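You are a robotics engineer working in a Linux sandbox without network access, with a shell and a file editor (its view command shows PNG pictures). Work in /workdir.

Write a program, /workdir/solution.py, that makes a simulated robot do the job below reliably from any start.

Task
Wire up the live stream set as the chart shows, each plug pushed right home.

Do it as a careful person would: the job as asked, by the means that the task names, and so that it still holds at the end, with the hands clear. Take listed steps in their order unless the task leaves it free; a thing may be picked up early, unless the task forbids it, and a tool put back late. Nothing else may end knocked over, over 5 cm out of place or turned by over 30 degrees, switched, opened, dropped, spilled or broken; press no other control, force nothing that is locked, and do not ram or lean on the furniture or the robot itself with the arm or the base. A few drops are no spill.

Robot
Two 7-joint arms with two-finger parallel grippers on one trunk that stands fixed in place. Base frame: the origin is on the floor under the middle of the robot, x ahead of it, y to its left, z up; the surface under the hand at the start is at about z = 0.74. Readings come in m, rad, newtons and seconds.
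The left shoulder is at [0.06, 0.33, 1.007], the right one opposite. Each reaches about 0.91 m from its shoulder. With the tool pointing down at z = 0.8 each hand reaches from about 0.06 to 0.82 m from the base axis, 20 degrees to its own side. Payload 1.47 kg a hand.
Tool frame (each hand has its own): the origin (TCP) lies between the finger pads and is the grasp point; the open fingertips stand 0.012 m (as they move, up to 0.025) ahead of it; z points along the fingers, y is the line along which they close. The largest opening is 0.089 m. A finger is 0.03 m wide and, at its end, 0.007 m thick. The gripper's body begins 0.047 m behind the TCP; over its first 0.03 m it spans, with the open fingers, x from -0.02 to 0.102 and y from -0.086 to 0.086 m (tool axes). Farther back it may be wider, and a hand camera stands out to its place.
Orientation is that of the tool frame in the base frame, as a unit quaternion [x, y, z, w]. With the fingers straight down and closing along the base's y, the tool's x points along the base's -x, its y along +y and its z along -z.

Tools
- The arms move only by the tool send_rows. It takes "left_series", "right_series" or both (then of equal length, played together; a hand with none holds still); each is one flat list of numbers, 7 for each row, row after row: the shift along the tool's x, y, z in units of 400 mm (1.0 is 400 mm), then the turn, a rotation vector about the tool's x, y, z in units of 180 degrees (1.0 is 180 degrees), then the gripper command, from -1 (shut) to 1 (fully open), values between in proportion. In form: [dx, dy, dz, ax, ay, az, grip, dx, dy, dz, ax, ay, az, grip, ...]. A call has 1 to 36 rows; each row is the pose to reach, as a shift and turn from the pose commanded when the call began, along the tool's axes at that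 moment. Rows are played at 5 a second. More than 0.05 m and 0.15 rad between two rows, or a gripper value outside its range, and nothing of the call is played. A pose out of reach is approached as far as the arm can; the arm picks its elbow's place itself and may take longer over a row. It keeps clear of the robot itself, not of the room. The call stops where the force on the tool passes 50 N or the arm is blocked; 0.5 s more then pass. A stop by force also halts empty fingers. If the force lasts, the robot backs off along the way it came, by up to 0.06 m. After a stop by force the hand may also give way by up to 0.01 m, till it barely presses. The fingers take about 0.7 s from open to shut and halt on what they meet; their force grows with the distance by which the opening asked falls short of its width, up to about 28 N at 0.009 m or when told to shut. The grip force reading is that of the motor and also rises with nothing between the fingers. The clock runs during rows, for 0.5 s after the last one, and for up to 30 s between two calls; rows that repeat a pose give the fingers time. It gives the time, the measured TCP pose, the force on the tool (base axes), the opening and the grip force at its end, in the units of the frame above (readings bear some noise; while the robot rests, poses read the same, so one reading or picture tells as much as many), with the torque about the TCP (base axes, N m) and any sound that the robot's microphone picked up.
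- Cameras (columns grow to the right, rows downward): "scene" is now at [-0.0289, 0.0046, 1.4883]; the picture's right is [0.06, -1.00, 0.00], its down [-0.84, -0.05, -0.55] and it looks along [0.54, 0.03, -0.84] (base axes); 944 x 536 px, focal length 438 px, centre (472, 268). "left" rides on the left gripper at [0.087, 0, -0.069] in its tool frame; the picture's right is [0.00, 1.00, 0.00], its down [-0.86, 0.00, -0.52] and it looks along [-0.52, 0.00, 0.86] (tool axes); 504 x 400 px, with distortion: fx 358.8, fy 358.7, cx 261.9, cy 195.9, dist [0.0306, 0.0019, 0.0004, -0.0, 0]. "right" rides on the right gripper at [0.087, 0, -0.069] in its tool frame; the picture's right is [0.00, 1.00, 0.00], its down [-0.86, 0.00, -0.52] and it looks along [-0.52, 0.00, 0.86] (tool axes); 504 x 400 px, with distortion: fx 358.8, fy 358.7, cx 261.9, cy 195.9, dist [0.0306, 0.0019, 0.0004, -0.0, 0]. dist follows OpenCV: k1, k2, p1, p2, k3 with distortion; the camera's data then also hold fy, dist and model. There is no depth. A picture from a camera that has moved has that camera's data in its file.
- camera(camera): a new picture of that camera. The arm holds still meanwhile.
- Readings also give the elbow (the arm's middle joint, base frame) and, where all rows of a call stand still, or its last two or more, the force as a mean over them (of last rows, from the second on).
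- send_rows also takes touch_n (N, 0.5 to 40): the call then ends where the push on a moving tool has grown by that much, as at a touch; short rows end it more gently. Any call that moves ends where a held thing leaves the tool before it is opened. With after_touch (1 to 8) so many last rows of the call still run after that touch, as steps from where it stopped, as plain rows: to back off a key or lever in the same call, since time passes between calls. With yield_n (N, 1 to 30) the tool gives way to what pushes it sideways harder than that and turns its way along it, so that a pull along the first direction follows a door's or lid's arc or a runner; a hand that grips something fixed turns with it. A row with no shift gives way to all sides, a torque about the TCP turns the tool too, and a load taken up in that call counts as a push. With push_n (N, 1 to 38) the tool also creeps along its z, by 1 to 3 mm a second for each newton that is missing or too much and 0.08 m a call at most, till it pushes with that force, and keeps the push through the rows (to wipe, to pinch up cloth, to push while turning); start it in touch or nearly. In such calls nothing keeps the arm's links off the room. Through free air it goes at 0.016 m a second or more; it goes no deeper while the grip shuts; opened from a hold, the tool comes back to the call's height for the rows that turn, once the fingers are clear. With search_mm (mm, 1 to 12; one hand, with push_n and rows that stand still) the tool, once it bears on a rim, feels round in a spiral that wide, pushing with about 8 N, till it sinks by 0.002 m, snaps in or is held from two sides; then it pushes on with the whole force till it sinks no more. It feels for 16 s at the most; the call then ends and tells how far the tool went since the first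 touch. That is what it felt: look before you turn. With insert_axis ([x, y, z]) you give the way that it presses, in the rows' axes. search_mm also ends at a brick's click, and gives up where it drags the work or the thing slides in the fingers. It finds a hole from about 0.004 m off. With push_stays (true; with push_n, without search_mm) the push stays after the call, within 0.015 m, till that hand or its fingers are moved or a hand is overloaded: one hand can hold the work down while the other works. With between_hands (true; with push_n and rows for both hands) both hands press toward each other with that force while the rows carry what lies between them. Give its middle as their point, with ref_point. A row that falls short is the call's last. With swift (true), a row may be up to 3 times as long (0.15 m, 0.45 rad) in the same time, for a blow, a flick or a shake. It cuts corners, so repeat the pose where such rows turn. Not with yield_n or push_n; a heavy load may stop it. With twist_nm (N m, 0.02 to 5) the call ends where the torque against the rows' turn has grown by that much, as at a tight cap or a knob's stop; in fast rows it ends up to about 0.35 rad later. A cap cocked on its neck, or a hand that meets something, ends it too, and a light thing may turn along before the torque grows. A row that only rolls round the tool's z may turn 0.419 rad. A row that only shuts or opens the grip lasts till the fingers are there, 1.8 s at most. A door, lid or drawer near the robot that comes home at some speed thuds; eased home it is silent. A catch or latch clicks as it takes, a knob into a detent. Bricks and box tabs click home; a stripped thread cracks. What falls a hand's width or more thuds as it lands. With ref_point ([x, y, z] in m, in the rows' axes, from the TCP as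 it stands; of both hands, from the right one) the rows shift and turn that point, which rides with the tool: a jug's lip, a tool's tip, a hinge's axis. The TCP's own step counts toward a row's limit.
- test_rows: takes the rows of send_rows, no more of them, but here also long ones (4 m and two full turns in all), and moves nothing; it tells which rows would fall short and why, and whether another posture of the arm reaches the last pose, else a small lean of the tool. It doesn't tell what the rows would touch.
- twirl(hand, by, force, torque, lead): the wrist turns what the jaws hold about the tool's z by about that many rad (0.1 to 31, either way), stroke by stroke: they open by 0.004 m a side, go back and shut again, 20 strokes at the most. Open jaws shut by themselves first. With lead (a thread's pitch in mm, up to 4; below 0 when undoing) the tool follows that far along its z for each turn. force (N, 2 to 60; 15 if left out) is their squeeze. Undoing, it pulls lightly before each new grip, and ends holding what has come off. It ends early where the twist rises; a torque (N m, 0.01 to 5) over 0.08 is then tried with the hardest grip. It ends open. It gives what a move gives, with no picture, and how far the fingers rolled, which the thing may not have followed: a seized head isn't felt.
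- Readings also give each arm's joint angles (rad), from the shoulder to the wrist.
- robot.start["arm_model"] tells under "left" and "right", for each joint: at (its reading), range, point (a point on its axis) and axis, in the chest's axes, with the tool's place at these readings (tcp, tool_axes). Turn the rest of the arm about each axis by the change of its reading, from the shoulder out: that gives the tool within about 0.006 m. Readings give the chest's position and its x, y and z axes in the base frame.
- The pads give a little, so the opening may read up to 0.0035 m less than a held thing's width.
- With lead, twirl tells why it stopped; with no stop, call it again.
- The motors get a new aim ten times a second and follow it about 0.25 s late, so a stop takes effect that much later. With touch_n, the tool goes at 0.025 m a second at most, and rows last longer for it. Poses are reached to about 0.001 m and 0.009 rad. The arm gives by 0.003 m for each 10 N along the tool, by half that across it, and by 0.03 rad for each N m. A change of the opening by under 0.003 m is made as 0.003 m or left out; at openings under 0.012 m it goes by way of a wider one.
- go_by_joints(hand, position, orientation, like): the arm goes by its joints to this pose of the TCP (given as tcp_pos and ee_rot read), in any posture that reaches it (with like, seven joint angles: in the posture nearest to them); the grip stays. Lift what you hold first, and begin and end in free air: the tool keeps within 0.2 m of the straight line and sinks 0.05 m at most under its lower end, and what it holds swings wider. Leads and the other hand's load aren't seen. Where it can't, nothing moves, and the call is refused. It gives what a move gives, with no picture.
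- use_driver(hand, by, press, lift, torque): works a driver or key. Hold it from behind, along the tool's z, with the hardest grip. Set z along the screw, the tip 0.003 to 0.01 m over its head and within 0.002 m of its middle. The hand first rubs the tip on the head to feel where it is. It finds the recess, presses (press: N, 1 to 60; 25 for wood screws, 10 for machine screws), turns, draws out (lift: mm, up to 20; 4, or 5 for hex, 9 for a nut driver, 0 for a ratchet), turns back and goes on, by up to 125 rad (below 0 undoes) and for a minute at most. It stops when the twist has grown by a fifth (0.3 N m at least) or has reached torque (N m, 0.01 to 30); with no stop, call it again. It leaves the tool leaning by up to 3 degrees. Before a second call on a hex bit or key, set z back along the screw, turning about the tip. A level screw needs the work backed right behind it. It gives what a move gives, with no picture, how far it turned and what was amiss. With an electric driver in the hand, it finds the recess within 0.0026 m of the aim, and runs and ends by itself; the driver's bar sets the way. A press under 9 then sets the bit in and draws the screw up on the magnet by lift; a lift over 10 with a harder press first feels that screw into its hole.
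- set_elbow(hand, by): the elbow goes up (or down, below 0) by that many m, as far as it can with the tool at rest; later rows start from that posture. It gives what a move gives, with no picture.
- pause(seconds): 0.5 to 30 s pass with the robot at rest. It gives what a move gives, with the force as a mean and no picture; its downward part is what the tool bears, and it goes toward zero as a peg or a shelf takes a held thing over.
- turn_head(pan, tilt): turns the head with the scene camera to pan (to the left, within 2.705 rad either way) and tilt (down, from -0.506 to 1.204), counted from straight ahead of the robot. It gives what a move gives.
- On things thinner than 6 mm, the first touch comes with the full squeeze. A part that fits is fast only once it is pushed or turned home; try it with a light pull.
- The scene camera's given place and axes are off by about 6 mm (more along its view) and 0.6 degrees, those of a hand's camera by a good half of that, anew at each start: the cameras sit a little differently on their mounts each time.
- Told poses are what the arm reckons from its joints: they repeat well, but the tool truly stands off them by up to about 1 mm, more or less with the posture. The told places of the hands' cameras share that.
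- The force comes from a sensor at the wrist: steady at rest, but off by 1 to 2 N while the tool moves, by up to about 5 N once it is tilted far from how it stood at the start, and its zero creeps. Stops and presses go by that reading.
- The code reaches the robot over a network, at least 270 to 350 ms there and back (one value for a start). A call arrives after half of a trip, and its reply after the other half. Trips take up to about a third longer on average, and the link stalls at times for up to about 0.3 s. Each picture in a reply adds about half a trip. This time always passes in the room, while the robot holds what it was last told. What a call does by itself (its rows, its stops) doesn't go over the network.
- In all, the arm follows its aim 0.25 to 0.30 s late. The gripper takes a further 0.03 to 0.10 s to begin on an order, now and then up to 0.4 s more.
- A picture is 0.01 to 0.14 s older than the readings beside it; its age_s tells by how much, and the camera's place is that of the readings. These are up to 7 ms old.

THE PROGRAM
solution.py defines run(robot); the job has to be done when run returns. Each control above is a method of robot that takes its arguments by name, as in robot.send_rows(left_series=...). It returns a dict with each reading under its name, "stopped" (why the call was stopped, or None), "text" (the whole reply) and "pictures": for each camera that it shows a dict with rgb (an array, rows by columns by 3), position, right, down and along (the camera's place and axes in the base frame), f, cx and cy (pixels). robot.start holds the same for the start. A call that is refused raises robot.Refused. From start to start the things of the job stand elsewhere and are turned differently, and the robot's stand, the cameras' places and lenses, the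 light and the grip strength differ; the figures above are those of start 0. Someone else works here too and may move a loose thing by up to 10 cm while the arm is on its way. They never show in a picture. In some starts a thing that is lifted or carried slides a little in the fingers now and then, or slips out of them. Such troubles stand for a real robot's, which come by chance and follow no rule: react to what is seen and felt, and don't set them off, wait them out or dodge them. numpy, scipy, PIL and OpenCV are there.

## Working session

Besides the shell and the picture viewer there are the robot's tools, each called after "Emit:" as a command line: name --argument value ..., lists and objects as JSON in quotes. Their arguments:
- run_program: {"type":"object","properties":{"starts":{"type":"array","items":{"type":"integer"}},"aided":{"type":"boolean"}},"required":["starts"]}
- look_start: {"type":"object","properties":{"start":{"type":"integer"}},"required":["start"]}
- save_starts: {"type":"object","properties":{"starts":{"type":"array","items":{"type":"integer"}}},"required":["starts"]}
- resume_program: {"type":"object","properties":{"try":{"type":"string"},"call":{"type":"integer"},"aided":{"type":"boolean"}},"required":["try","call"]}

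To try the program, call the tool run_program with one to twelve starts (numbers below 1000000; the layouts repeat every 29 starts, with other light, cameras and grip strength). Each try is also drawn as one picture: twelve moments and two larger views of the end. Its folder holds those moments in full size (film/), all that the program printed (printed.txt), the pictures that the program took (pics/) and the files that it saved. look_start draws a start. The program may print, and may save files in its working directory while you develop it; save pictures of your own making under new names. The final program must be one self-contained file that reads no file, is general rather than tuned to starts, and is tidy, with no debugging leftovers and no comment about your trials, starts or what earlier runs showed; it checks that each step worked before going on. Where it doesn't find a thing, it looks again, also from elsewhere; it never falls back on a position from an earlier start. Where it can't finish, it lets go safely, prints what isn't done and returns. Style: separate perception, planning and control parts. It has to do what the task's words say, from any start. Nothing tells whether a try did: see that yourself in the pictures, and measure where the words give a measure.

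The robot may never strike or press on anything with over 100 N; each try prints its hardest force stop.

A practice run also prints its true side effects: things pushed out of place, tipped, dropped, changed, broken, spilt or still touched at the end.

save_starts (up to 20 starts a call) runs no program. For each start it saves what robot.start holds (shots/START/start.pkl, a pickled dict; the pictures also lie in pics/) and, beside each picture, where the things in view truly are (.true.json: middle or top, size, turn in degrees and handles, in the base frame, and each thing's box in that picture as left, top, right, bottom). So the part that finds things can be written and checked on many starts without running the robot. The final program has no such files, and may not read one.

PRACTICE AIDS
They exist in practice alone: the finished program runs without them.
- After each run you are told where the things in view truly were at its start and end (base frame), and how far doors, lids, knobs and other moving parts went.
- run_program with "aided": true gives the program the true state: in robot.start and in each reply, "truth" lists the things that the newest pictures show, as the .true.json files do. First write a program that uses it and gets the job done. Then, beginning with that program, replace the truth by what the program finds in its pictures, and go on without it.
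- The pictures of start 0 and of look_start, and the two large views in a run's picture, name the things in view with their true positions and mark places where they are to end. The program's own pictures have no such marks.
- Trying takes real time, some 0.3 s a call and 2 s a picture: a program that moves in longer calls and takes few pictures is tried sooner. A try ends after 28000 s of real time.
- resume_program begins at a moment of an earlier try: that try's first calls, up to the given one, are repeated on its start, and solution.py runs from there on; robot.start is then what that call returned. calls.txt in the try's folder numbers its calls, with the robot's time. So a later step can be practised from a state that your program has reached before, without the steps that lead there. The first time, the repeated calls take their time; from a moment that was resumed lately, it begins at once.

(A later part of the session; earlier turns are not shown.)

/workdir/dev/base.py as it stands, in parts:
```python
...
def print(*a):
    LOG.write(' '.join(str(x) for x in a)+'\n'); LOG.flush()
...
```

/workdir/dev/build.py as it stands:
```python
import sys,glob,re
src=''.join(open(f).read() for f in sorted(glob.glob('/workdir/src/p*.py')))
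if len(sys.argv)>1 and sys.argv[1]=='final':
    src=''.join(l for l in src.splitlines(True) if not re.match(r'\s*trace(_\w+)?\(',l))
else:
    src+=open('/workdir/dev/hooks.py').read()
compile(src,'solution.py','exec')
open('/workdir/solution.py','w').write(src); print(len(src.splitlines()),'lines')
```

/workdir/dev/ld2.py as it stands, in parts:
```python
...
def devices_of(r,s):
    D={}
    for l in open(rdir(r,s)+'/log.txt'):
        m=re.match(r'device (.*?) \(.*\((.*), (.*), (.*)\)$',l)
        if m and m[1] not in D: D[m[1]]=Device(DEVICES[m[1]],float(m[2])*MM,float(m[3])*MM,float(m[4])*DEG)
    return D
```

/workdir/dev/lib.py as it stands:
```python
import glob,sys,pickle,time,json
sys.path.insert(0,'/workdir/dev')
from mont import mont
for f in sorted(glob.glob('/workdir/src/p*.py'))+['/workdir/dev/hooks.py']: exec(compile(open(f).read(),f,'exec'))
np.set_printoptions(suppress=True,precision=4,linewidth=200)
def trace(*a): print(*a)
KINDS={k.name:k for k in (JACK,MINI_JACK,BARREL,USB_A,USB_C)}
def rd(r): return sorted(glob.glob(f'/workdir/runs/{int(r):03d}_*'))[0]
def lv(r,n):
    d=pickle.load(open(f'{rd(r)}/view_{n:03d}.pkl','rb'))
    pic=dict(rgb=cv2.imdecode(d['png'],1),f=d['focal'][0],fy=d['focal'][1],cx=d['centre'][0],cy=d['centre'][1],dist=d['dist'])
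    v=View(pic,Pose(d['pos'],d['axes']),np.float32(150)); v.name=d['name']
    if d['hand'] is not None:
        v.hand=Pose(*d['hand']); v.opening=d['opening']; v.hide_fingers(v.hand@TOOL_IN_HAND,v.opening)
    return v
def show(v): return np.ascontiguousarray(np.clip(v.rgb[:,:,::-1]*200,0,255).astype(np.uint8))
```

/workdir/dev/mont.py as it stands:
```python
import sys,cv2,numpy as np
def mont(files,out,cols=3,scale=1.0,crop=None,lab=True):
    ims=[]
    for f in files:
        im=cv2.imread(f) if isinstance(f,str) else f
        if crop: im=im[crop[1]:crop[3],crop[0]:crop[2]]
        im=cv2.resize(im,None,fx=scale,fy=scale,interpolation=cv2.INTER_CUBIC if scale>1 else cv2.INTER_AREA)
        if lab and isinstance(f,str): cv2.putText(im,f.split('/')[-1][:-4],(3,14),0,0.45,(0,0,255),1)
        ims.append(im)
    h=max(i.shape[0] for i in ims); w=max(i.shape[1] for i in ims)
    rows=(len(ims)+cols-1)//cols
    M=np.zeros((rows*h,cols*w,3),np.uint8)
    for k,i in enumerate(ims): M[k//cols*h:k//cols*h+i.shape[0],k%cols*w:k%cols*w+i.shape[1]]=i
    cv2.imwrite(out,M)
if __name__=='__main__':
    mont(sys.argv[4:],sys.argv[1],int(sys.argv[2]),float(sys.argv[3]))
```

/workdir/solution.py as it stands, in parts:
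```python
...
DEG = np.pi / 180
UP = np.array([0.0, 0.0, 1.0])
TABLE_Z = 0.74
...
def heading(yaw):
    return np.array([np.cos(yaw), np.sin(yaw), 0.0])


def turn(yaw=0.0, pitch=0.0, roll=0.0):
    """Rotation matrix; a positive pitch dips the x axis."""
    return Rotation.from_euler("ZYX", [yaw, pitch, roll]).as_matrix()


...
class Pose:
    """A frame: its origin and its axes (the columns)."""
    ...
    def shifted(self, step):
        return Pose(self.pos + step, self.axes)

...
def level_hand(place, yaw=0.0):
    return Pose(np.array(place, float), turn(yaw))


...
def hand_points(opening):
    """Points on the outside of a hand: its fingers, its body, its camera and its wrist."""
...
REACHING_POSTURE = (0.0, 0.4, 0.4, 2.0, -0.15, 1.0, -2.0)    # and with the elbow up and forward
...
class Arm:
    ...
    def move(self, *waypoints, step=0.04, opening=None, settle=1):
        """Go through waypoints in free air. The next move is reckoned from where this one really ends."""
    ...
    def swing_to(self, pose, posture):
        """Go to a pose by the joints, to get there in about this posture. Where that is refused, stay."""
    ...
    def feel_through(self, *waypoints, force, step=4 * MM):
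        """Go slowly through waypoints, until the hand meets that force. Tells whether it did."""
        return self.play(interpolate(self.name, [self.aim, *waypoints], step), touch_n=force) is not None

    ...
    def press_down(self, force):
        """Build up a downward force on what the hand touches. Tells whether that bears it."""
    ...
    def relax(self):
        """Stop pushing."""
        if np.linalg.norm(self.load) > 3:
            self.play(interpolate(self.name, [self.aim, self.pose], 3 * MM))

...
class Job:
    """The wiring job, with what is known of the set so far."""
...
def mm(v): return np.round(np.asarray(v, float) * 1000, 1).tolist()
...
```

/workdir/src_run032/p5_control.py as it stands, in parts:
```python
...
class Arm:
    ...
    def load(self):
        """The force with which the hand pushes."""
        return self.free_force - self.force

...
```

View /workdir/v/a.png

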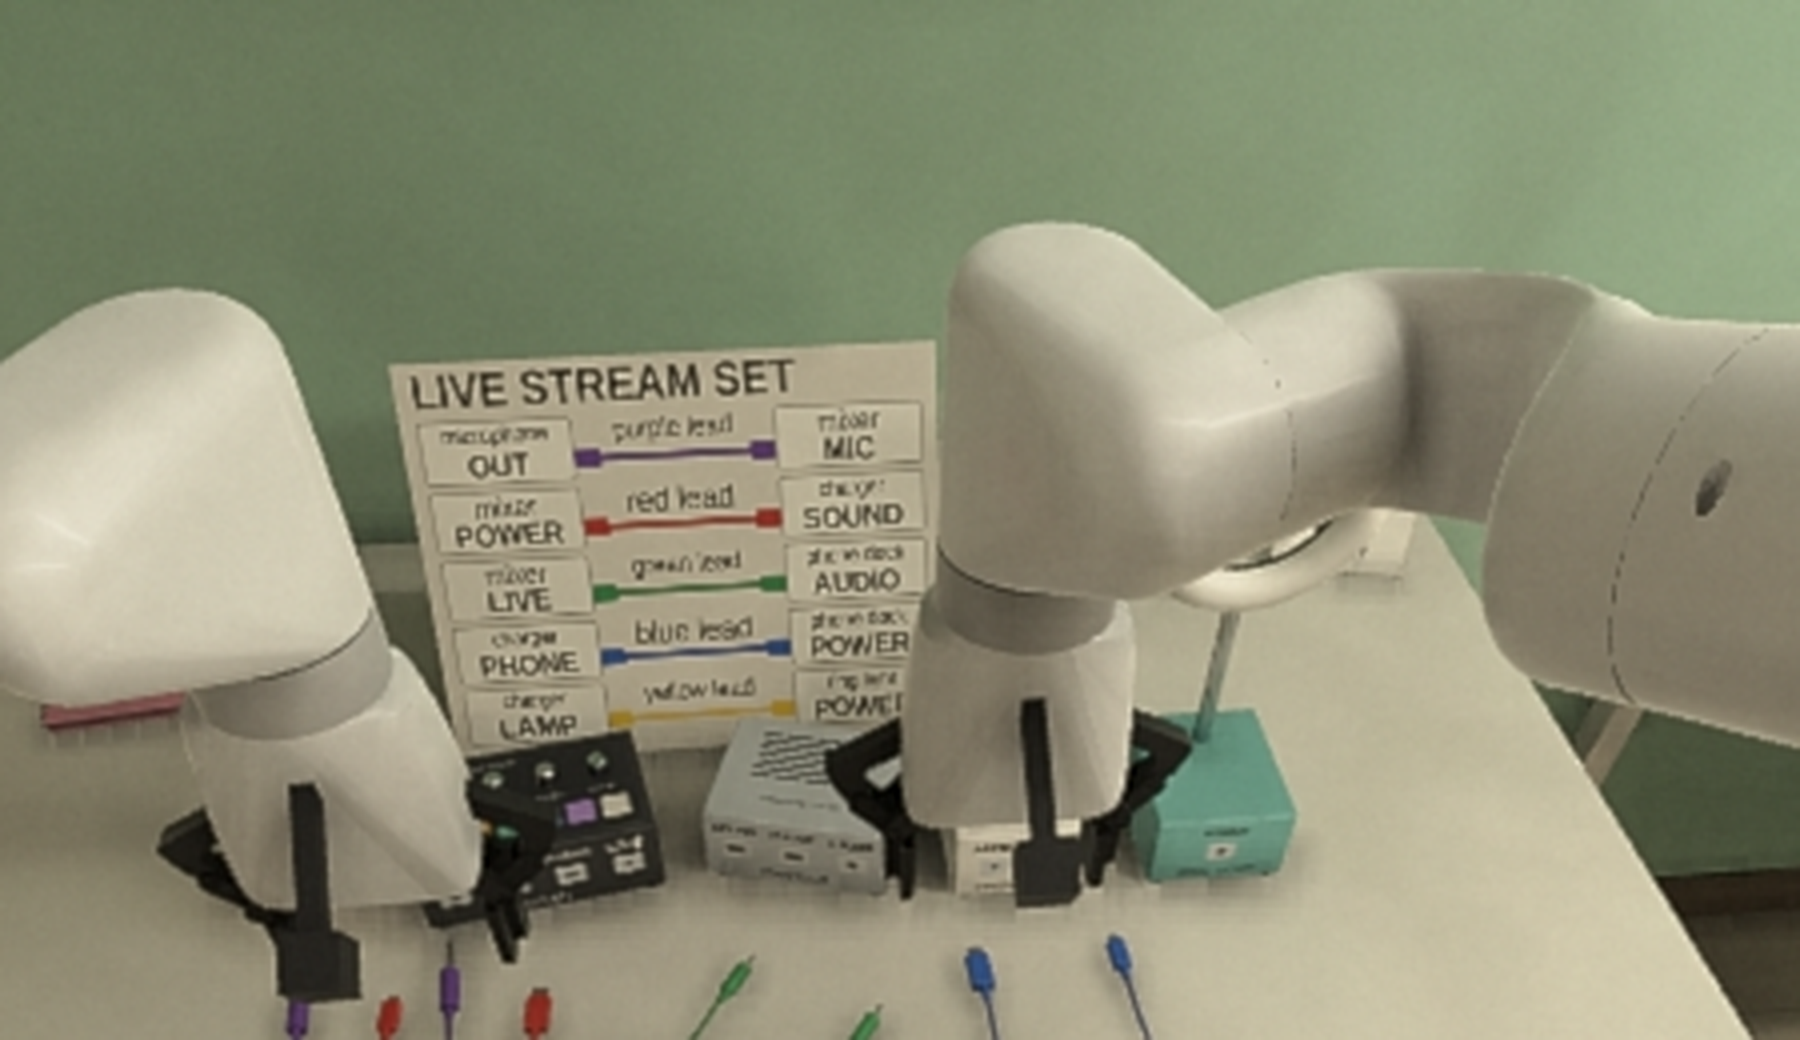

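```bash
cd /workdir; f=$(ls shots/5/pics/*scene.true.json); python3 -c "
import json,sys
for t in json.load(open('$f'))['things']: print(t)
" | cut -c1-260 | head -30; tail -20 runs/033_start150/printed.txt | cut -c1-300
```

```text
{'name': 'purple lead', 'centre': [0.505, 0.294, 0.743], 'corners': [[0.591, 0.354, 0.747], [0.45, 0.333, 0.742], [0.451, 0.253, 0.742], [0.602, 0.247, 0.747]], 'top_z': 0.748, 'box': [319, 255, 363, 307]}
{'name': 'purple plug', 'centre': [0.627, 0.357, 0.747], 'size': [0.015, 0.015, 0.076], 'yaw': -85.0, 'tilt': 90, 'foot_top_z': [0.74, 0.755], 'box': [321, 250, 328, 260]}
{'name': 'purple plug', 'centre': [0.638, 0.249, 0.747], 'size': [0.015, 0.015, 0.076], 'yaw': -86.0, 'tilt': 90, 'foot_top_z': [0.74, 0.755], 'box': [360, 235, 365, 255]}
{'name': 'red lead', 'centre': [0.488, 0.242, 0.743], 'corners': [[0.587, 0.292, 0.745], [0.427, 0.278, 0.746], [0.43, 0.202, 0.742], [0.577, 0.185, 0.745]], 'top_z': 0.746, 'box': [338, 260, 384, 312]}
{'name': 'red plug', 'centre': [0.607, 0.291, 0.745], 'size': [0.014, 0.01, 0.044], 'yaw': -92.0, 'tilt': 90, 'foot_top_z': [0.74, 0.749], 'box': [344, 249, 351, 261]}
{'name': 'red plug', 'centre': [0.6, 0.183, 0.745], 'size': [0.018, 0.01, 0.051], 'yaw': -93.0, 'tilt': 90, 'foot_top_z': [0.74, 0.75], 'box': [381, 247, 388, 261]}
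{'name': 'green lead', 'centre': [0.491, 0.055, 0.743], 'corners': [[0.451, 0.116, 0.742], [0.421, 0.055, 0.742], [0.543, -0.042, 0.746], [0.6, 0.05, 0.746]], 'top_z': 0.746, 'box': [406, 250, 463, 305]}
{'name': 'green plug', 'centre': [0.621, 0.037, 0.746], 'size': [0.012, 0.012, 0.052], 'yaw': -122.0, 'tilt': 90, 'foot_top_z': [0.74, 0.752], 'box': [429, 239, 439, 251]}
{'name': 'green plug', 'centre': [0.563, -0.054, 0.746], 'size': [0.012, 0.012, 0.052], 'yaw': -122.0, 'tilt': 90, 'foot_top_z': [0.74, 0.752], 'box': [461, 251, 471, 264]}
{'name': 'blue lead', 'centre': [0.496, -0.205, 0.743], 'corners': [[0.585, -0.146, 0.745], [0.443, -0.162, 0.742], [0.438, -0.246, 0.742], [0.595, -0.254, 0.745]], 'top_z': 0.745, 'box': [496, 244, 543, 295]}
{'name': 'blue plug', 'centre': [0.609, -0.145, 0.745], 'size': [0.018, 0.01, 0.051], 'yaw': -87.0, 'tilt': 90, 'foot_top_z': [0.74, 0.75], 'box': [491, 237, 499, 250]}
{'name': 'blue plug', 'centre': [0.615, -0.253, 0.745], 'size': [0.014, 0.01, 0.044], 'yaw': -87.0, 'tilt': 90, 'foot_top_z': [0.74, 0.749], 'box': [526, 233, 533, 245]}
{'name': 'yellow lead', 'centre': [0.384, -0.161, 0.74], 'corners': [[0.341, -0.11, 0.738], [0.318, -0.19, 0.733], [0.456, -0.238, 0.747], [0.494, -0.131, 0.746]], 'top_z': 0.748, 'box': [492, 275, 538, 336]}
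{'name': 'yellow plug', 'centre': [0.516, -0.136, 0.746], 'size': [0.013, 0.013, 0.05], 'yaw': -102.0, 'tilt': 90, 'foot_top_z': [0.739, 0.754], 'box': [494, 261, 499, 275]}
{'name': 'yellow plug', 'centre': [0.478, -0.244, 0.747], 'size': [0.013, 0.013, 0.05], 'yaw': -103.0, 'tilt': 89, 'foot_top_z': [0.74, 0.754], 'box': [534, 269, 539, 284]}
{'name': 'phone dock', 'centre': [0.75, -0.19, 0.844], 'size': [0.11, 0.12, 0.207], 'yaw': -90.0, 'tilt': 0, 'foot_top_z': [0.74, 0.947], 'box': [485, 205, 522, 224]}
head L [712.8, 120.2, 790.9] [-0.3, 1.7, -0.7] R [769.5, 91.0, 830.2] [0.3, 1.8, 22.9] [-1.68, 0.85, -0.08] None None
head L [712.8, 120.2, 790.9] [0.3, 1.4, -0.6] R [769.6, 91.0, 830.2] [-0.7, 1.1, 23.2] [-1.61, 0.85, -0.18] None None
head L [712.8, 120.2, 790.9] [2.1, 0.8, -0.7] R [769.6, 91.0, 830.2] [-2.1, 0.3, 23.8] [-1.74, 0.89, -0.06] None None
head L [712.8, 120.2, 790.9] [2.8, 0.5, -0.6] R [769.6, 91.0, 830.2] [-2.1, -0.2, 24.1] [-1.81, 0.91, 0.22] None None
head L [712.8, 120.2, 790.9] [2.7, 0.5, -0.7] R [769.6, 91.0, 830.2] [-0.7, 0.2, 24.0] [-1.8, 0.87, 0.48] None None
head L [712.8, 120.2, 790.9] [-0.7, 2.0, -0.7] R [769.7, 91.0, 830.2] [2.2, 2.0, 22.7] [-1.6, 0.76, 0.34] None None
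pause L [712.7, 120.2, 790.9] [-0.1, 1.5, -0.7] R [769.7, 91.0, 830.2] [-0.6, 0.8, 22.8] [-1.47, 0.8, -0.15] None None
push L [712.7, 120.2, 791.0] [-3.6, 1.9, -0.6] R [769.7, 91.0, 830.2] [-1.2, 0.6, 23.7] [-1.82, 0.9, 0.0] None None
push L [712.8, 120.2, 791.0] [-8.2, 3.1, 1.3] R [769.7, 91.0, 830.2] [2.1, 1.9, 22.4] [-1.6, 0.76, 0.3] None None
push L [712.8, 120.3, 791.1] [-12.9, 3.9, 3.4] R [769.7, 91.0, 830.2] [2.0, 1.9, 22.4] [-1.65, 0.78, 0.13] None None
push L [713.2, 120.0, 791.0] [-11.6, 3.2, 2.1] R [769.8, 90.9, 830.2] [-0.4, 0.7, 22.9] [-1.72, 0.85, 0.13] None None
push L [714.6, 119.7, 791.0] [-11.3, 1.5, 0.8] R [769.8, 90.9, 830.2] [0.0, 1.1, 23.7] [-2.1, 0.98, -0.06] None None
push L [715.5, 119.5, 790.8] [-13.4, 3.1, 2.9] R [769.9, 90.9, 830.2] [1.5, 1.5, 22.6] [-1.69, 0.8, 0.25] None None
push L [716.2, 119.5, 790.6] [-17.1, 3.7, 5.6] R [769.9, 90.9, 830.2] [3.6, 2.7, 21.5] [-1.56, 0.72, 0.23] None None
push L [717.7, 119.2, 790.3] [-15.3, 2.7, 3.7] R [770.0, 90.8, 830.2] [1.8, 1.6, 22.3] [-1.67, 0.79, 0.14] None None
push L [719.8, 118.8, 789.9] [-13.5, 1.1, 2.7] R [770.0, 90.8, 830.2] [2.7, 1.9, 22.5] [-1.87, 0.84, 0.19] None None
push L [720.8, 118.7, 790.0] [-13.6, 0.8, 1.8] R [769.9, 90.8, 830.2] [3.1, 2.3, 21.9] [-1.75, 0.78, 0.0] None None
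```

View /workdir/shots/5/pics/000_scene.png

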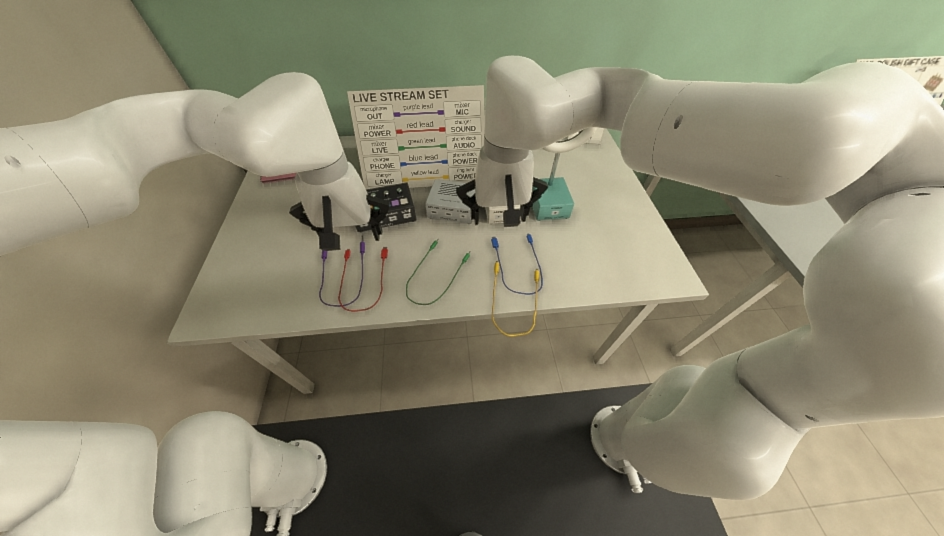

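```bash
cd /workdir; cat > dev/x8.py <<'E'

def run(robot):
    job = Job(robot)
    L, R = job.arms["left"], job.arms["right"]
    L.move(level_hand([0.38, 0.30, 0.98]))
    R.move(level_hand([0.38, -0.30, 0.98]))
    R.swing_to(level_hand([0.55, -0.36, 0.90], -45 * DEG), REACHING_POSTURE)
    for lean, spin in ((55, 90), (55, 60), (55, 30), (62, 60), (62, 30), (70, 110), (70, 90), (70, 75), (70, 60), (70, 45), (70, 20), (70, 140), (76, 110), (76, 90), (76, 60), (76, 20)):
        tilt = Rotation.from_rotvec(lean * DEG * heading((-110 + 90) * DEG))
        axes = tilt.as_matrix() @ turn(-spin * DEG)
        pts = hand_points(0.0) @ axes.T
        low = pts[:, 2].argmin()
        f = pts[hand_points(0.0)[:, 2] < -0.02]
        pose = Pose(np.array([0.60, -0.36, TABLE_Z - pts[low, 2]]), axes)
        try:
            R.move(R.aim.shifted(0.04 * UP), pose.shifted(0.05 * UP), pose.shifted(0.025 * UP), opening=0.0, settle=2)
        except Setback as e:
            print('setback', e); continue
        r0 = robot.pause(seconds=0.5)
        hit = R.feel_through(pose.shifted(-0.01 * UP), force=4)
        z = R.pose.pos[2] - pose.pos[2]
        R.press_down(12.0)
        r1 = robot.pause(seconds=0.5)
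        F = np.array(r1['right_contact_force']) - r0['right_contact_force']; T = np.array(r1['right_ft_torque']) - r0['right_ft_torque']
        h = TABLE_Z - R.pose.pos[2]
        p = np.array([(h * F[0] - T[1]) / F[2], (T[0] + h * F[1]) / F[2], h])
        print(lean, spin, 'hit', hit, 'dz', mm(z), 'model point', mm(hand_points(0.0)[low]), 'fingers above', mm(f[:, 2].min() - pts[low, 2]), 'felt point', mm(p @ R.pose.axes), 'F', np.round(F, 1), 'T0', r0['right_ft_torque'], 'J', np.round(R.joints, 1))
        R.relax()
E
python3 dev/build.py; cat dev/x8.py >> solution.py
```

```text
2142 lines
```

Emit:
run_program --starts '[5]' --aided true

```text
start 5: the program ran to its end; ended at 245 s after 142 calls; force stops 0; side effects: none; picture: runs/034_start5/film.png
truly, at the start (base frame, m): purple lead middle [0.505, 0.294, 0.743]; purple plug middle [0.627, 0.357, 0.747], turned -85.0 degrees; purple plug middle [0.638, 0.249, 0.747], turned -86.0 degrees; red lead middle [0.488, 0.242, 0.743]; red plug middle [0.607, 0.291, 0.745], turned -92.0 degrees; red plug middle [0.6, 0.183, 0.745], turned -93.0 degrees; green lead middle [0.491, 0.055, 0.743]; green plug middle [0.621, 0.037, 0.746], turned -122.0 degrees; green plug middle [0.563, -0.054, 0.746], turned -122.0 degrees; blue lead middle [0.496, -0.205, 0.743]; blue plug middle [0.609, -0.145, 0.745], turned -87.0 degrees; blue plug middle [0.615, -0.253, 0.745], turned -87.0 degrees; yellow lead middle [0.384, -0.161, 0.74]; yellow plug middle [0.516, -0.136, 0.746], turned -102.0 degrees; yellow plug middle [0.478, -0.244, 0.747], turned -103.0 degrees; phone dock middle [0.75, -0.19, 0.844], turned -90.0 degrees
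truly, at the end (base frame, m): purple lead middle [0.505, 0.294, 0.743]; purple plug middle [0.627, 0.357, 0.747], turned -85.0 degrees; purple plug middle [0.638, 0.249, 0.747], turned -86.0 degrees; red lead middle [0.488, 0.242, 0.743]; red plug middle [0.607, 0.291, 0.745], turned -92.0 degrees; red plug middle [0.6, 0.183, 0.745], turned -93.0 degrees; green lead middle [0.491, 0.055, 0.743]; green plug middle [0.621, 0.037, 0.746], turned -122.0 degrees; green plug middle [0.563, -0.054, 0.746], turned -122.0 degrees; blue lead middle [0.496, -0.205, 0.743]; blue plug middle [0.609, -0.145, 0.745], turned -87.0 degrees; blue plug middle [0.615, -0.253, 0.745], turned -87.0 degrees; yellow lead middle [0.384, -0.161, 0.74]; yellow plug middle [0.516, -0.136, 0.746], turned -102.0 degrees; yellow plug middle [0.478, -0.244, 0.747], turned -103.0 degrees; ring light middle [0.755, -0.345, 0.929], turned -90.0 degrees
point [11.0, -18.1, -7.4] F [-2.9 -0.3 12.5] T0 [0.01, 0.1, 0.06] J [-1.4  1.4  1.2  2.  -0.5  0.7 -2.8]
62 60 hit True dz -2.3 model point [16.0, -7.5, -25.0] fingers above 0.0 felt point [12.4, -3.4, -30.5] F [-1.9  0.2 13.4] T0 [-0.1, 0.13, 0.06] J [-1.5  1.4  1.2  2.  -0.3  0.7 -2.5]
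62 30 hit True dz 1.4 model point [20.0, -52.0, 47.0] fingers above 5.5 felt point [7.8, -53.4, 42.6] F [-1.6  1.1 13.2] T0 [0.01, 0.08, 0.05] J [-1.5  1.6  1.2  2.  -0.5  0.7 -2.9]
70 110 hit True dz -0.1 model point [16.0, -7.5, -25.0] fingers above 0.0 felt point [35.2, -7.7, 28.3] F [-2.1 -0.3 12.2] T0 [-0.03, 0.09, 0.02] J [-1.4  1.4  1.1  1.9 -0.   0.7 -1.9]
70 90 hit True dz 1.1 model point [16.0, -7.5, -25.0] fingers above 0.0 felt point [46.9, -13.0, 59.6] F [-2.4  0.2 13.9] T0 [-0.01, 0.09, 0.05] J [-1.5  1.5  1.2  1.9 -0.2  0.7 -2.1]
70 75 hit True dz -4.3 model point [20.0, -52.0, 47.0] fingers above 2.4 felt point [28.5, -9.0, 11.1] F [-2.3 -0.3 13.2] T0 [0.04, 0.06, 0.04] J [-1.5  1.6  1.2  1.9 -0.2  0.7 -2.4]
70 60 hit True dz -5.9 model point [20.0, -52.0, 47.0] fingers above 9.8 felt point [5.2, -54.0, 41.8] F [-0.4  0.  11.7] T0 [-0.04, 0.09, -0.01] J [-1.5  1.6  1.2  1.9 -0.3  0.7 -2.5]
70 45 hit True dz -3.1 model point [20.0, -52.0, 47.0] fingers above 14.9 felt point [5.0, -52.3, 38.3] F [-1.5 -1.  13. ] T0 [-0.04, 0.11, 0.05] J [-1.5  1.6  1.2  1.9 -0.4  0.7 -2.7]
70 20 hit True dz 2.6 model point [-20.0, -52.0, 47.0] fingers above 17.2 felt point [9.8, -51.8, 38.5] F [-1.8  0.8 12.8] T0 [-0.06, 0.11, 0.05] J [-1.6  1.8  1.3  1.9 -0.6  0.8 -3. ]
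70 140 hit True dz -0.5 model point [16.0, 7.5, -25.0] fingers above 0.0 felt point [30.0, 13.7, 20.8] F [-1.8 -0.9 12.4] T0 [-0.1, 0.13, 0.06] J [-1.4  1.4  1.1  1.9  0.1  0.7 -1.4]
76 110 hit True dz 11.5 model point [16.0, 0.0, -25.0] fingers above 0.0 felt point [55.9, -12.9, 84.8] F [-1.8  0.6 12.6] T0 [-0.03, 0.09, 0.02] J [-1.5  1.5  1.2  1.9 -0.   0.7 -1.9]
76 90 hit True dz 11.6 model point [20.0, -52.0, 47.0] fingers above 1.0 felt point [56.9, -14.8, 86.6] F [-1.7  1.1 13.5] T0 [-0.01, 0.1, 0.05] J [-1.5  1.6  1.2  1.9 -0.2  0.7 -2.2]
76 60 hit True dz -7.1 model point [20.0, -52.0, 47.0] fingers above 18.2 felt point [6.0, -51.2, 37.5] F [-3.2 -0.5 13.2] T0 [-0.12, 0.13, 0.03] J [-1.5  1.7  1.2  1.9 -0.3  0.8 -2.6]
76 20 hit True dz 1.5 model point [-20.0, -52.0, 47.0] fingers above 25.8 felt point [7.3, -52.3, 40.2] F [-0.1  1.4 11.9] T0 [-0.03, 0.09, 0.03] J [-1.6  1.9  1.4  1.9 -0.7  0.9 -3.1]
```

```bash
cd /workdir; head -4 runs/034_start5/printed.txt | cut -c1-200; ls -lt dev | head -40; grep -l steadying_ways dev/*.py
```

```text
55 90 hit True dz -2.1 model point [16.0, -7.5, -25.0] fingers above 0.0 felt point [18.2, -3.2, -20.3] F [-4.3  0.5 14. ] T0 [0.0, 0.07, 0.01] J [-0.7  0.7  0.3  1.9  1.   0.9 -2.8]
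55 60 hit True dz -2.5 model point [16.0, -7.5, -25.0] fingers above 0.0 felt point [12.9, -6.8, -24.0] F [-2.6 -0.1 12.2] T0 [-0.05, 0.1, 0.04] J [-1.2  1.   0.9  2.   0.4  0.6 -2.9]
55 30 hit True dz -2.1 model point [16.0, -7.5, -25.0] fingers above 0.0 felt point [11.0, -18.1, -7.4] F [-2.9 -0.3 12.5] T0 [0.01, 0.1, 0.06] J [-1.4  1.4  1.2  2.  -0.5  0.7 -2.8]
62 60 hit True dz -2.3 model point [16.0, -7.5, -25.0] fingers above 0.0 felt point [12.4, -3.4, -30.5] F [-1.9  0.2 13.4] T0 [-0.1, 0.13, 0.06] J [-1.5  1.4  1.2  2.  -0.3  0.7 -2.5]
total 336
-rw-r--r-- 1 agent agent  1695 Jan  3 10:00 x8.py
-rw-r--r-- 1 agent agent  1157 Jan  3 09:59 ov1.py
-rw-r--r-- 1 agent agent   782 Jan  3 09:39 x7.py
-rw-r--r-- 1 agent agent  1223 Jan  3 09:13 ins2.py
-rw-r--r-- 1 agent agent   513 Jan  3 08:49 t41.py
-rw-r--r-- 1 agent agent   120 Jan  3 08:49 log.txt
-rw-r--r-- 1 agent agent   829 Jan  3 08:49 t40.py
-rw-r--r-- 1 agent agent   423 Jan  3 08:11 x6.py
-rw-r--r-- 1 agent agent   272 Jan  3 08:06 x5.py
-rw-r--r-- 1 agent agent   861 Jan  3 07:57 t37.py
-rw-r--r-- 1 agent agent   343 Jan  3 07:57 t36.py
-rw-r--r-- 1 agent agent  1539 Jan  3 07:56 t35.py
-rw-r--r-- 1 agent agent  1231 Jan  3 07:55 sum.py
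-rw-r--r-- 1 agent agent  1151 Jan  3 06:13 t34.py
-rw-r--r-- 1 agent agent   615 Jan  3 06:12 t33.py
-rw-r--r-- 1 agent agent   779 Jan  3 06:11 t32.py
-rw-r--r-- 1 agent agent   720 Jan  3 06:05 t31.py
-rw-r--r-- 1 agent agent  1247 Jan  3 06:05 t30.py
-rw-r--r-- 1 agent agent  1207 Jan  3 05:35 x4.py
-rw-r--r-- 1 agent agent  1538 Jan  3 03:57 t21.py
-rw-r--r-- 1 agent agent  1923 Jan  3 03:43 t22.py
-rw-r--r-- 1 agent agent  1413 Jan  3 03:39 fk.py
-rw-r--r-- 1 agent agent  2170 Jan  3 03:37 t20.py
-rw-r--r-- 1 agent agent  1712 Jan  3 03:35 t19.py
-rw-r--r-- 1 agent agent  1139 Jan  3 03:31 hj.py
-rw-r--r-- 1 agent agent  1209 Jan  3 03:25 holds.py
-rw-r--r-- 1 agent agent  1363 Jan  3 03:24 vg.py
-rwxr-xr-x 1 agent agent   274 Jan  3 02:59 seg.sh
-rw-r--r-- 1 agent agent   296 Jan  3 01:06 x3.py
-rw-r--r-- 1 agent agent  2571 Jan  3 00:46 hooks.py
-rw-r--r-- 1 agent agent  1511 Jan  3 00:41 x2.py
-rw-r--r-- 1 agent agent   659 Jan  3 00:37 errs.py
-rw-r--r-- 1 agent agent   298 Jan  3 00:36 vv.py
-rw-r--r-- 1 agent agent  1699 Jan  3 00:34 t18.py
-rw-r--r-- 1 agent agent  1627 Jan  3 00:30 x1.py
-rw-r--r-- 1 agent agent  1023 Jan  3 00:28 t17.py
-rw-r--r-- 1 agent agent  1256 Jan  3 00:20 comp.py
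-rw-r--r-- 1 agent agent  1304 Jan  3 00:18 hp.py
-rw-r--r-- 1 agent agent   771 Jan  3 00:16 ld2.py
dev/t21.py
```

```bash
cd /workdir; cat dev/t21.py dev/ld2.py dev/x4.py dev/holds.py; cat dev/ins2.py
```

```text
from ld2 import *
from itertools import islice
DD={s:devices_of(17,s) for s in (0,3,7)}
DD.update({s:devices_of(21,s) for s in (30,33,34,37,13,16)})
def first_hand(link,D):
    outward = 0.0 if link.kind.is_round else -2 * DEVICES[link.device].socket(link.label).offset
    return hand_for(D[link.device].seat(link.label).ahead(0.0, outward).pos)
for i in map(int,sys.argv[1:]):
    link=CHART[i]; print(link)
    for s,D in DD.items():
        d=D[link.device]; seat=d.seat(link.label); ph=first_hand(link,D); hh='left' if ph=='right' else 'right'
        g=socket_grasp(link.kind,seat,0); t=time.time()
        home=seat.rolled(0.45*SIDE[hh]*link.kind.is_round)
        taken=np.vstack([g.hand_at(p).to_outer(hand_points(link.kind.width)) for p in (home.ahead(-0.003),*rocked_poses(link.kind,home,0.5))])
        st=waiting_pose(hh,d,list(D.values()))
        P=[w[-1] for w in islice(steadying_ways(hh,st,d,link.label,list(D.values()),taken),6)]; out=[]
        for p in P[:2]:
            hp=p.to_outer(hand_points(0.0)); f=hp[hand_points(0.0)[:,2]<0]
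            out.append((np.round(mm(d.frame.to_inner(f[f[:,2].argmin()])[:2])).astype(int).tolist(),'lean',round(np.degrees(np.arccos(p.axes[2,2]))),'camz',round(float(-p.axes[2,0]),1),'room',round(1000*KDTree(taken).query(hp)[0].min()),'spare',round(1000*spare_reach(hh,p))))
        print('  ',s,hh,len(P),'%.1fs'%(time.time()-t),'wait',mm(st.pos[:2]),round(1000*KDTree(taken).query(st.to_outer(hand_points(0.089)))[0].min()),*[' '.join(map(str,o))+' |' for o in out],flush=True)
from lib import *
import re
def rdir(r,s): return f'/workdir/runs/{int(r):03d}_start{s}'
def lv2(r,s,n):
    d=pickle.load(open(f'{rdir(r,s)}/view_{n:03d}.pkl','rb'))
    pic=dict(rgb=cv2.imdecode(d['png'],1),f=d['focal'][0],fy=d['focal'][1],cx=d['centre'][0],cy=d['centre'][1],dist=d['dist'])
    v=View(pic,Pose(d['pos'],d['axes']),np.float32(150)); v.name=d['name']
    if d['hand'] is not None:
        v.hand=Pose(*d['hand']); v.opening=d['opening']; v.hide_fingers(v.hand@TOOL_IN_HAND,v.opening)
    return v
def devices_of(r,s):
    D={}
    for l in open(rdir(r,s)+'/log.txt'):
        m=re.match(r'device (.*?) \(.*\((.*), (.*), (.*)\)$',l)
        if m and m[1] not in D: D[m[1]]=Device(DEVICES[m[1]],float(m[2])*MM,float(m[3])*MM,float(m[4])*DEG)
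    return D


def _push(self, arm, link, grasp, force, advance, swings, rocking):
    down = DOWN[0]
    load = arm.shift_for(force * self.seat(link).axes[:, 0] - down * UP)
    poses = stroke(link.kind, arm.aim @ grasp.hold, load, advance, swings, rocking)
    if arm.play([grasp.hand_at(pose) for pose in poses]):
        raise Setback("the push was stopped")
DOWN = [0.0]
Job.push = _push
def _work_home(self, arm, link, grasp, earlier):
    reference = earlier, self.devices[link.device]
    DOWN[0] = 0.0
    gap = self.work_in(arm, link, grasp, reference, Effort((7.0,), 1.0, -1 * MM), self.felt_gap(arm, link, grasp))
    if link in self.felt_home or not has_entered(link.kind, gap):
        return gap
    trace("  DOWN")
    DOWN[0] = 12.0
    gap = self.work_in(arm, link, grasp, reference, Effort((11.0, 14.0, 17.0, 20.0), 1.0, 6 * MM), gap)
    DOWN[0] = 0.0
    return gap
Job.work_home = _work_home
def run(robot):
    job = Job(robot)
    job.prepare()
    for link in (CHART[3], CHART[2], CHART[5], CHART[6], CHART[9]):
        for _ in range(3):
            if link not in job.gaps:
                job.step([link])
    job.stand_clear()
    print([str(l) for l in job.gaps if l not in job.felt_home])
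import sys,glob,re
import numpy as np
from scipy.spatial.transform import Rotation
for d in sorted(glob.glob(f'/workdir/runs/{int(sys.argv[1]):03d}_*')):
    L=open(d+'/log.txt').read().splitlines()
    for i,l in enumerate(L):
        if l.startswith('  hold'):
            h=re.search(r' (left|right) roll',l)[1][0]; out=[]; on=False; p0=None
            for k in L[i+1:i+60]:
                if k.startswith(('  hold','NEXT','inspect')): break
                if 'steady touch' in k: on=True; continue
                m=re.match(r'      \. (\w) \S+ (\[.*?\]) (\[.*?\]) err .* F (\[.*?\])',k)
                if m and m[1]==h and 'out of reach' in k and not out: out.append('SHORT')
                if m and m[1]!=h and on: 
                    if 'stopped' in k: out.append('STOP')
                    break
                if m and on:
                    p=np.array(eval(m[2])); p0=p if p0 is None else p0
                    F=Rotation.from_euler('ZYX',eval(m[3]),degrees=True).apply(eval(m[4]))
                    out.append('(%d %d %d)'%tuple(F.round()))
            print(d.split('_')[-1][5:],l[7:].replace('lead to ','')[:150]); print('      ',' '.join(out), '' if p0 is None else (p-p0).round(1))
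import sys,glob,re
pat=sys.argv[1]
for run in sys.argv[2:]:
  for d in sorted(glob.glob(f'/workdir/runs/{int(run):03d}_*')):
    L=open(d+'/log.txt').read().splitlines(); link=None; F=None; out=[]; prev=False
    for l in L:
        m=re.match(r'      \. .* F \[(\S+), (\S+), (\S+)\]',l)
        if m: F='%.0f,%.0f,%.0f'%(-float(m[1]),float(m[2]),float(m[3]))
        if l.startswith('NEXT'): link=l[5:].replace('lead to ','')
        m=re.match(r'  touch (\[.*?\]) depth (\S+) at (.*)',l)
        if m: out.append(f"{d.split('_start')[-1]:>4} {link:24} {'' if m[1]=='[0.0, 0.6]' else m[1]} {m[3]} |")
        if not out: continue
        if l.startswith('  DOWN'): out[-1]+=' D'
        if l.startswith('  HAUL'): out[-1]+=' HAUL'
        if l.startswith('  UNST'): out[-1]+=' U'
        if l.startswith('  hold'): out[-1]+=' H'
        if l.startswith('  width') and prev: out[-1]+=' REGRIP'
        if l.startswith('inspect'): prev=True
        elif l.startswith('NEXT'): prev=False
        m=re.match(r'  watch creep (\S+) .*felt (\S+) seen (\S+) snap (\w+)',l)
        if m: out[-1]+=f" {m[3]}({F}{';'+m[1] if int(run)>26 else ''}){'*' if m[4]=='True' else ''}"
    for o in out:
        if re.search(pat,o): print(o)
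```

```bash
cd /workdir; cat dev/lib.py | head -20; cat > dev/lay.py <<'E'
from ld2 import *
import glob,os
LAY={}
for d in sorted(glob.glob('/workdir/runs/0*_start*')):
    r,s=int(d.split('/')[-1][:3]),int(d.split('start')[-1])
    if r>=17 and os.path.exists(d+'/log.txt'):
        try: D=devices_of(r,s)
        except Exception: continue
        if len(D)==5: LAY[s%29]=D
if __name__=='__main__':
    for k in sorted(LAY): print(k,[(round(d.x*1000),round(d.y*1000),round(d.yaw/DEG)) for d in LAY[k].values()])
E
cd dev; python3 lay.py; ls /workdir/runs | wc -l; ls /workdir/*.pkl /workdir/dev/*.pkl 2>/dev/null; ls /workdir
```

```text
import glob,sys,pickle,time,json
sys.path.insert(0,'/workdir/dev')
from mont import mont
for f in sorted(glob.glob('/workdir/src/p*.py'))+['/workdir/dev/hooks.py']: exec(compile(open(f).read(),f,'exec'))
np.set_printoptions(suppress=True,precision=4,linewidth=200)
def trace(*a): print(*a)
KINDS={k.name:k for k in (JACK,MINI_JACK,BARREL,USB_A,USB_C)}
def rd(r): return sorted(glob.glob(f'/workdir/runs/{int(r):03d}_*'))[0]
def lv(r,n):
    d=pickle.load(open(f'{rd(r)}/view_{n:03d}.pkl','rb'))
    pic=dict(rgb=cv2.imdecode(d['png'],1),f=d['focal'][0],fy=d['focal'][1],cx=d['centre'][0],cy=d['centre'][1],dist=d['dist'])
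    v=View(pic,Pose(d['pos'],d['axes']),np.float32(150)); v.name=d['name']
    if d['hand'] is not None:
        v.hand=Pose(*d['hand']); v.opening=d['opening']; v.hide_fingers(v.hand@TOOL_IN_HAND,v.opening)
    return v
def show(v): return np.ascontiguousarray(np.clip(v.rgb[:,:,::-1]*200,0,255).astype(np.uint8))
0 [(644, 312, 21), (619, 131, -1), (591, -66, -9), (584, -226, -7), (588, -395, 0)]
1 [(736, 356, 3), (713, 179, 9), (674, -21, -6), (679, -178, 0), (680, -349, -4)]
2 [(707, 312, 8), (720, 136, -11), (689, -65, 0), (652, -223, 1), (689, -395, 0)]
3 [(619, 311, -13), (587, 128, -5), (633, -73, -2), (661, -239, 4), (585, -404, -5)]
4 [(625, 265, 29), (618, 93, -9), (608, -115, 1), (572, -283, -3), (592, -449, -1)]
5 [(722, 358, 12), (708, 180, 10), (716, -13, -17), (690, -190, 0), (690, -345, 0)]
6 [(653, 402, 1), (645, 240, -5), (647, 31, 1), (648, -134, 4), (639, -295, 0)]
7 [(707, 416, 11), (679, 242, -4), (704, 34, 0), (708, -131, -8), (700, -303, -31)]
8 [(676, 313, -3), (658, 129, 2), (709, -68, -1), (649, -237, 2), (640, -396, 0)]
9 [(630, 376, -2), (596, -8, -5), (693, -163, -1), (589, -345, 0), (618, 192, -6)]
10 [(675, 322, 9), (654, 137, -6), (684, -69, 6), (663, -236, 2), (638, -404, 3)]
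11 [(616, 466, 9), (613, 280, 9), (609, 84, 3), (677, -75, 4), (576, -247, -10)]
12 [(689, 465, 0), (712, 278, 10), (710, 85, -15), (688, -89, 0), (680, -245, -7)]
13 [(688, 367, 16), (711, 192, 2), (670, -11, -7), (700, -174, -2), (676, -346, -8)]
14 [(757, 303, -2), (695, 134, -1), (714, -70, 2), (727, -230, -2), (697, -404, -1)]
15 [(682, 316, -7), (702, 134, -8), (690, -64, 0), (666, -215, -11), (690, -395, 0)]
16 [(674, 470, -2), (692, 294, 5), (690, 86, 0), (724, -79, 6), (682, -249, 0)]
17 [(640, 310, 14), (592, 132, 0), (601, -77, -1), (590, -240, 0), (590, -395, 0)]
18 [(649, 339, 18), (639, 180, -2), (626, -19, 6), (625, -175, 6), (631, -348, 0)]
19 [(670, 304, -2), (692, 141, -12), (689, -67, 0), (734, -237, 0), (691, -396, 0)]
20 [(643, 303, 8), (640, 137, 2), (652, -64, -2), (732, -226, -4), (640, -395, 0)]
21 [(676, 397, 9), (643, 237, 0), (691, 36, 1), (711, -122, 4), (639, -295, 0)]
22 [(725, 297, 8), (721, 131, 1), (685, -57, -14), (657, -232, -3), (688, -395, 0)]
23 [(644, 464, 14), (642, 277, -1), (673, 73, 10), (644, -75, 0), (639, -246, 0)]
24 [(662, 402, 9), (640, 227, -1), (684, 28, 2), (647, -140, 8), (637, -297, -4)]
25 [(648, 346, 28), (651, 185, -8), (627, -23, -6), (639, -184, 3), (639, -345, 0)]
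26 [(764, 360, 14), (723, 186, 6), (701, -13, 1), (713, -174, 4), (688, -345, 0)]
27 [(664, 418, 14), (630, 240, -5), (645, 44, -1), (621, -116, 2), (639, -295, 0)]
28 [(740, 298, 20), (684, 141, -7), (714, -66, 4), (752, -222, 0), (689, -396, 0)]
92
/workdir/dev/devs.pkl
__pycache__
dev
pics
runs
shots
solution.py
src
src_run017
src_run021
src_run023
src_run025
src_run030
src_run031
src_run032
start0
v
```

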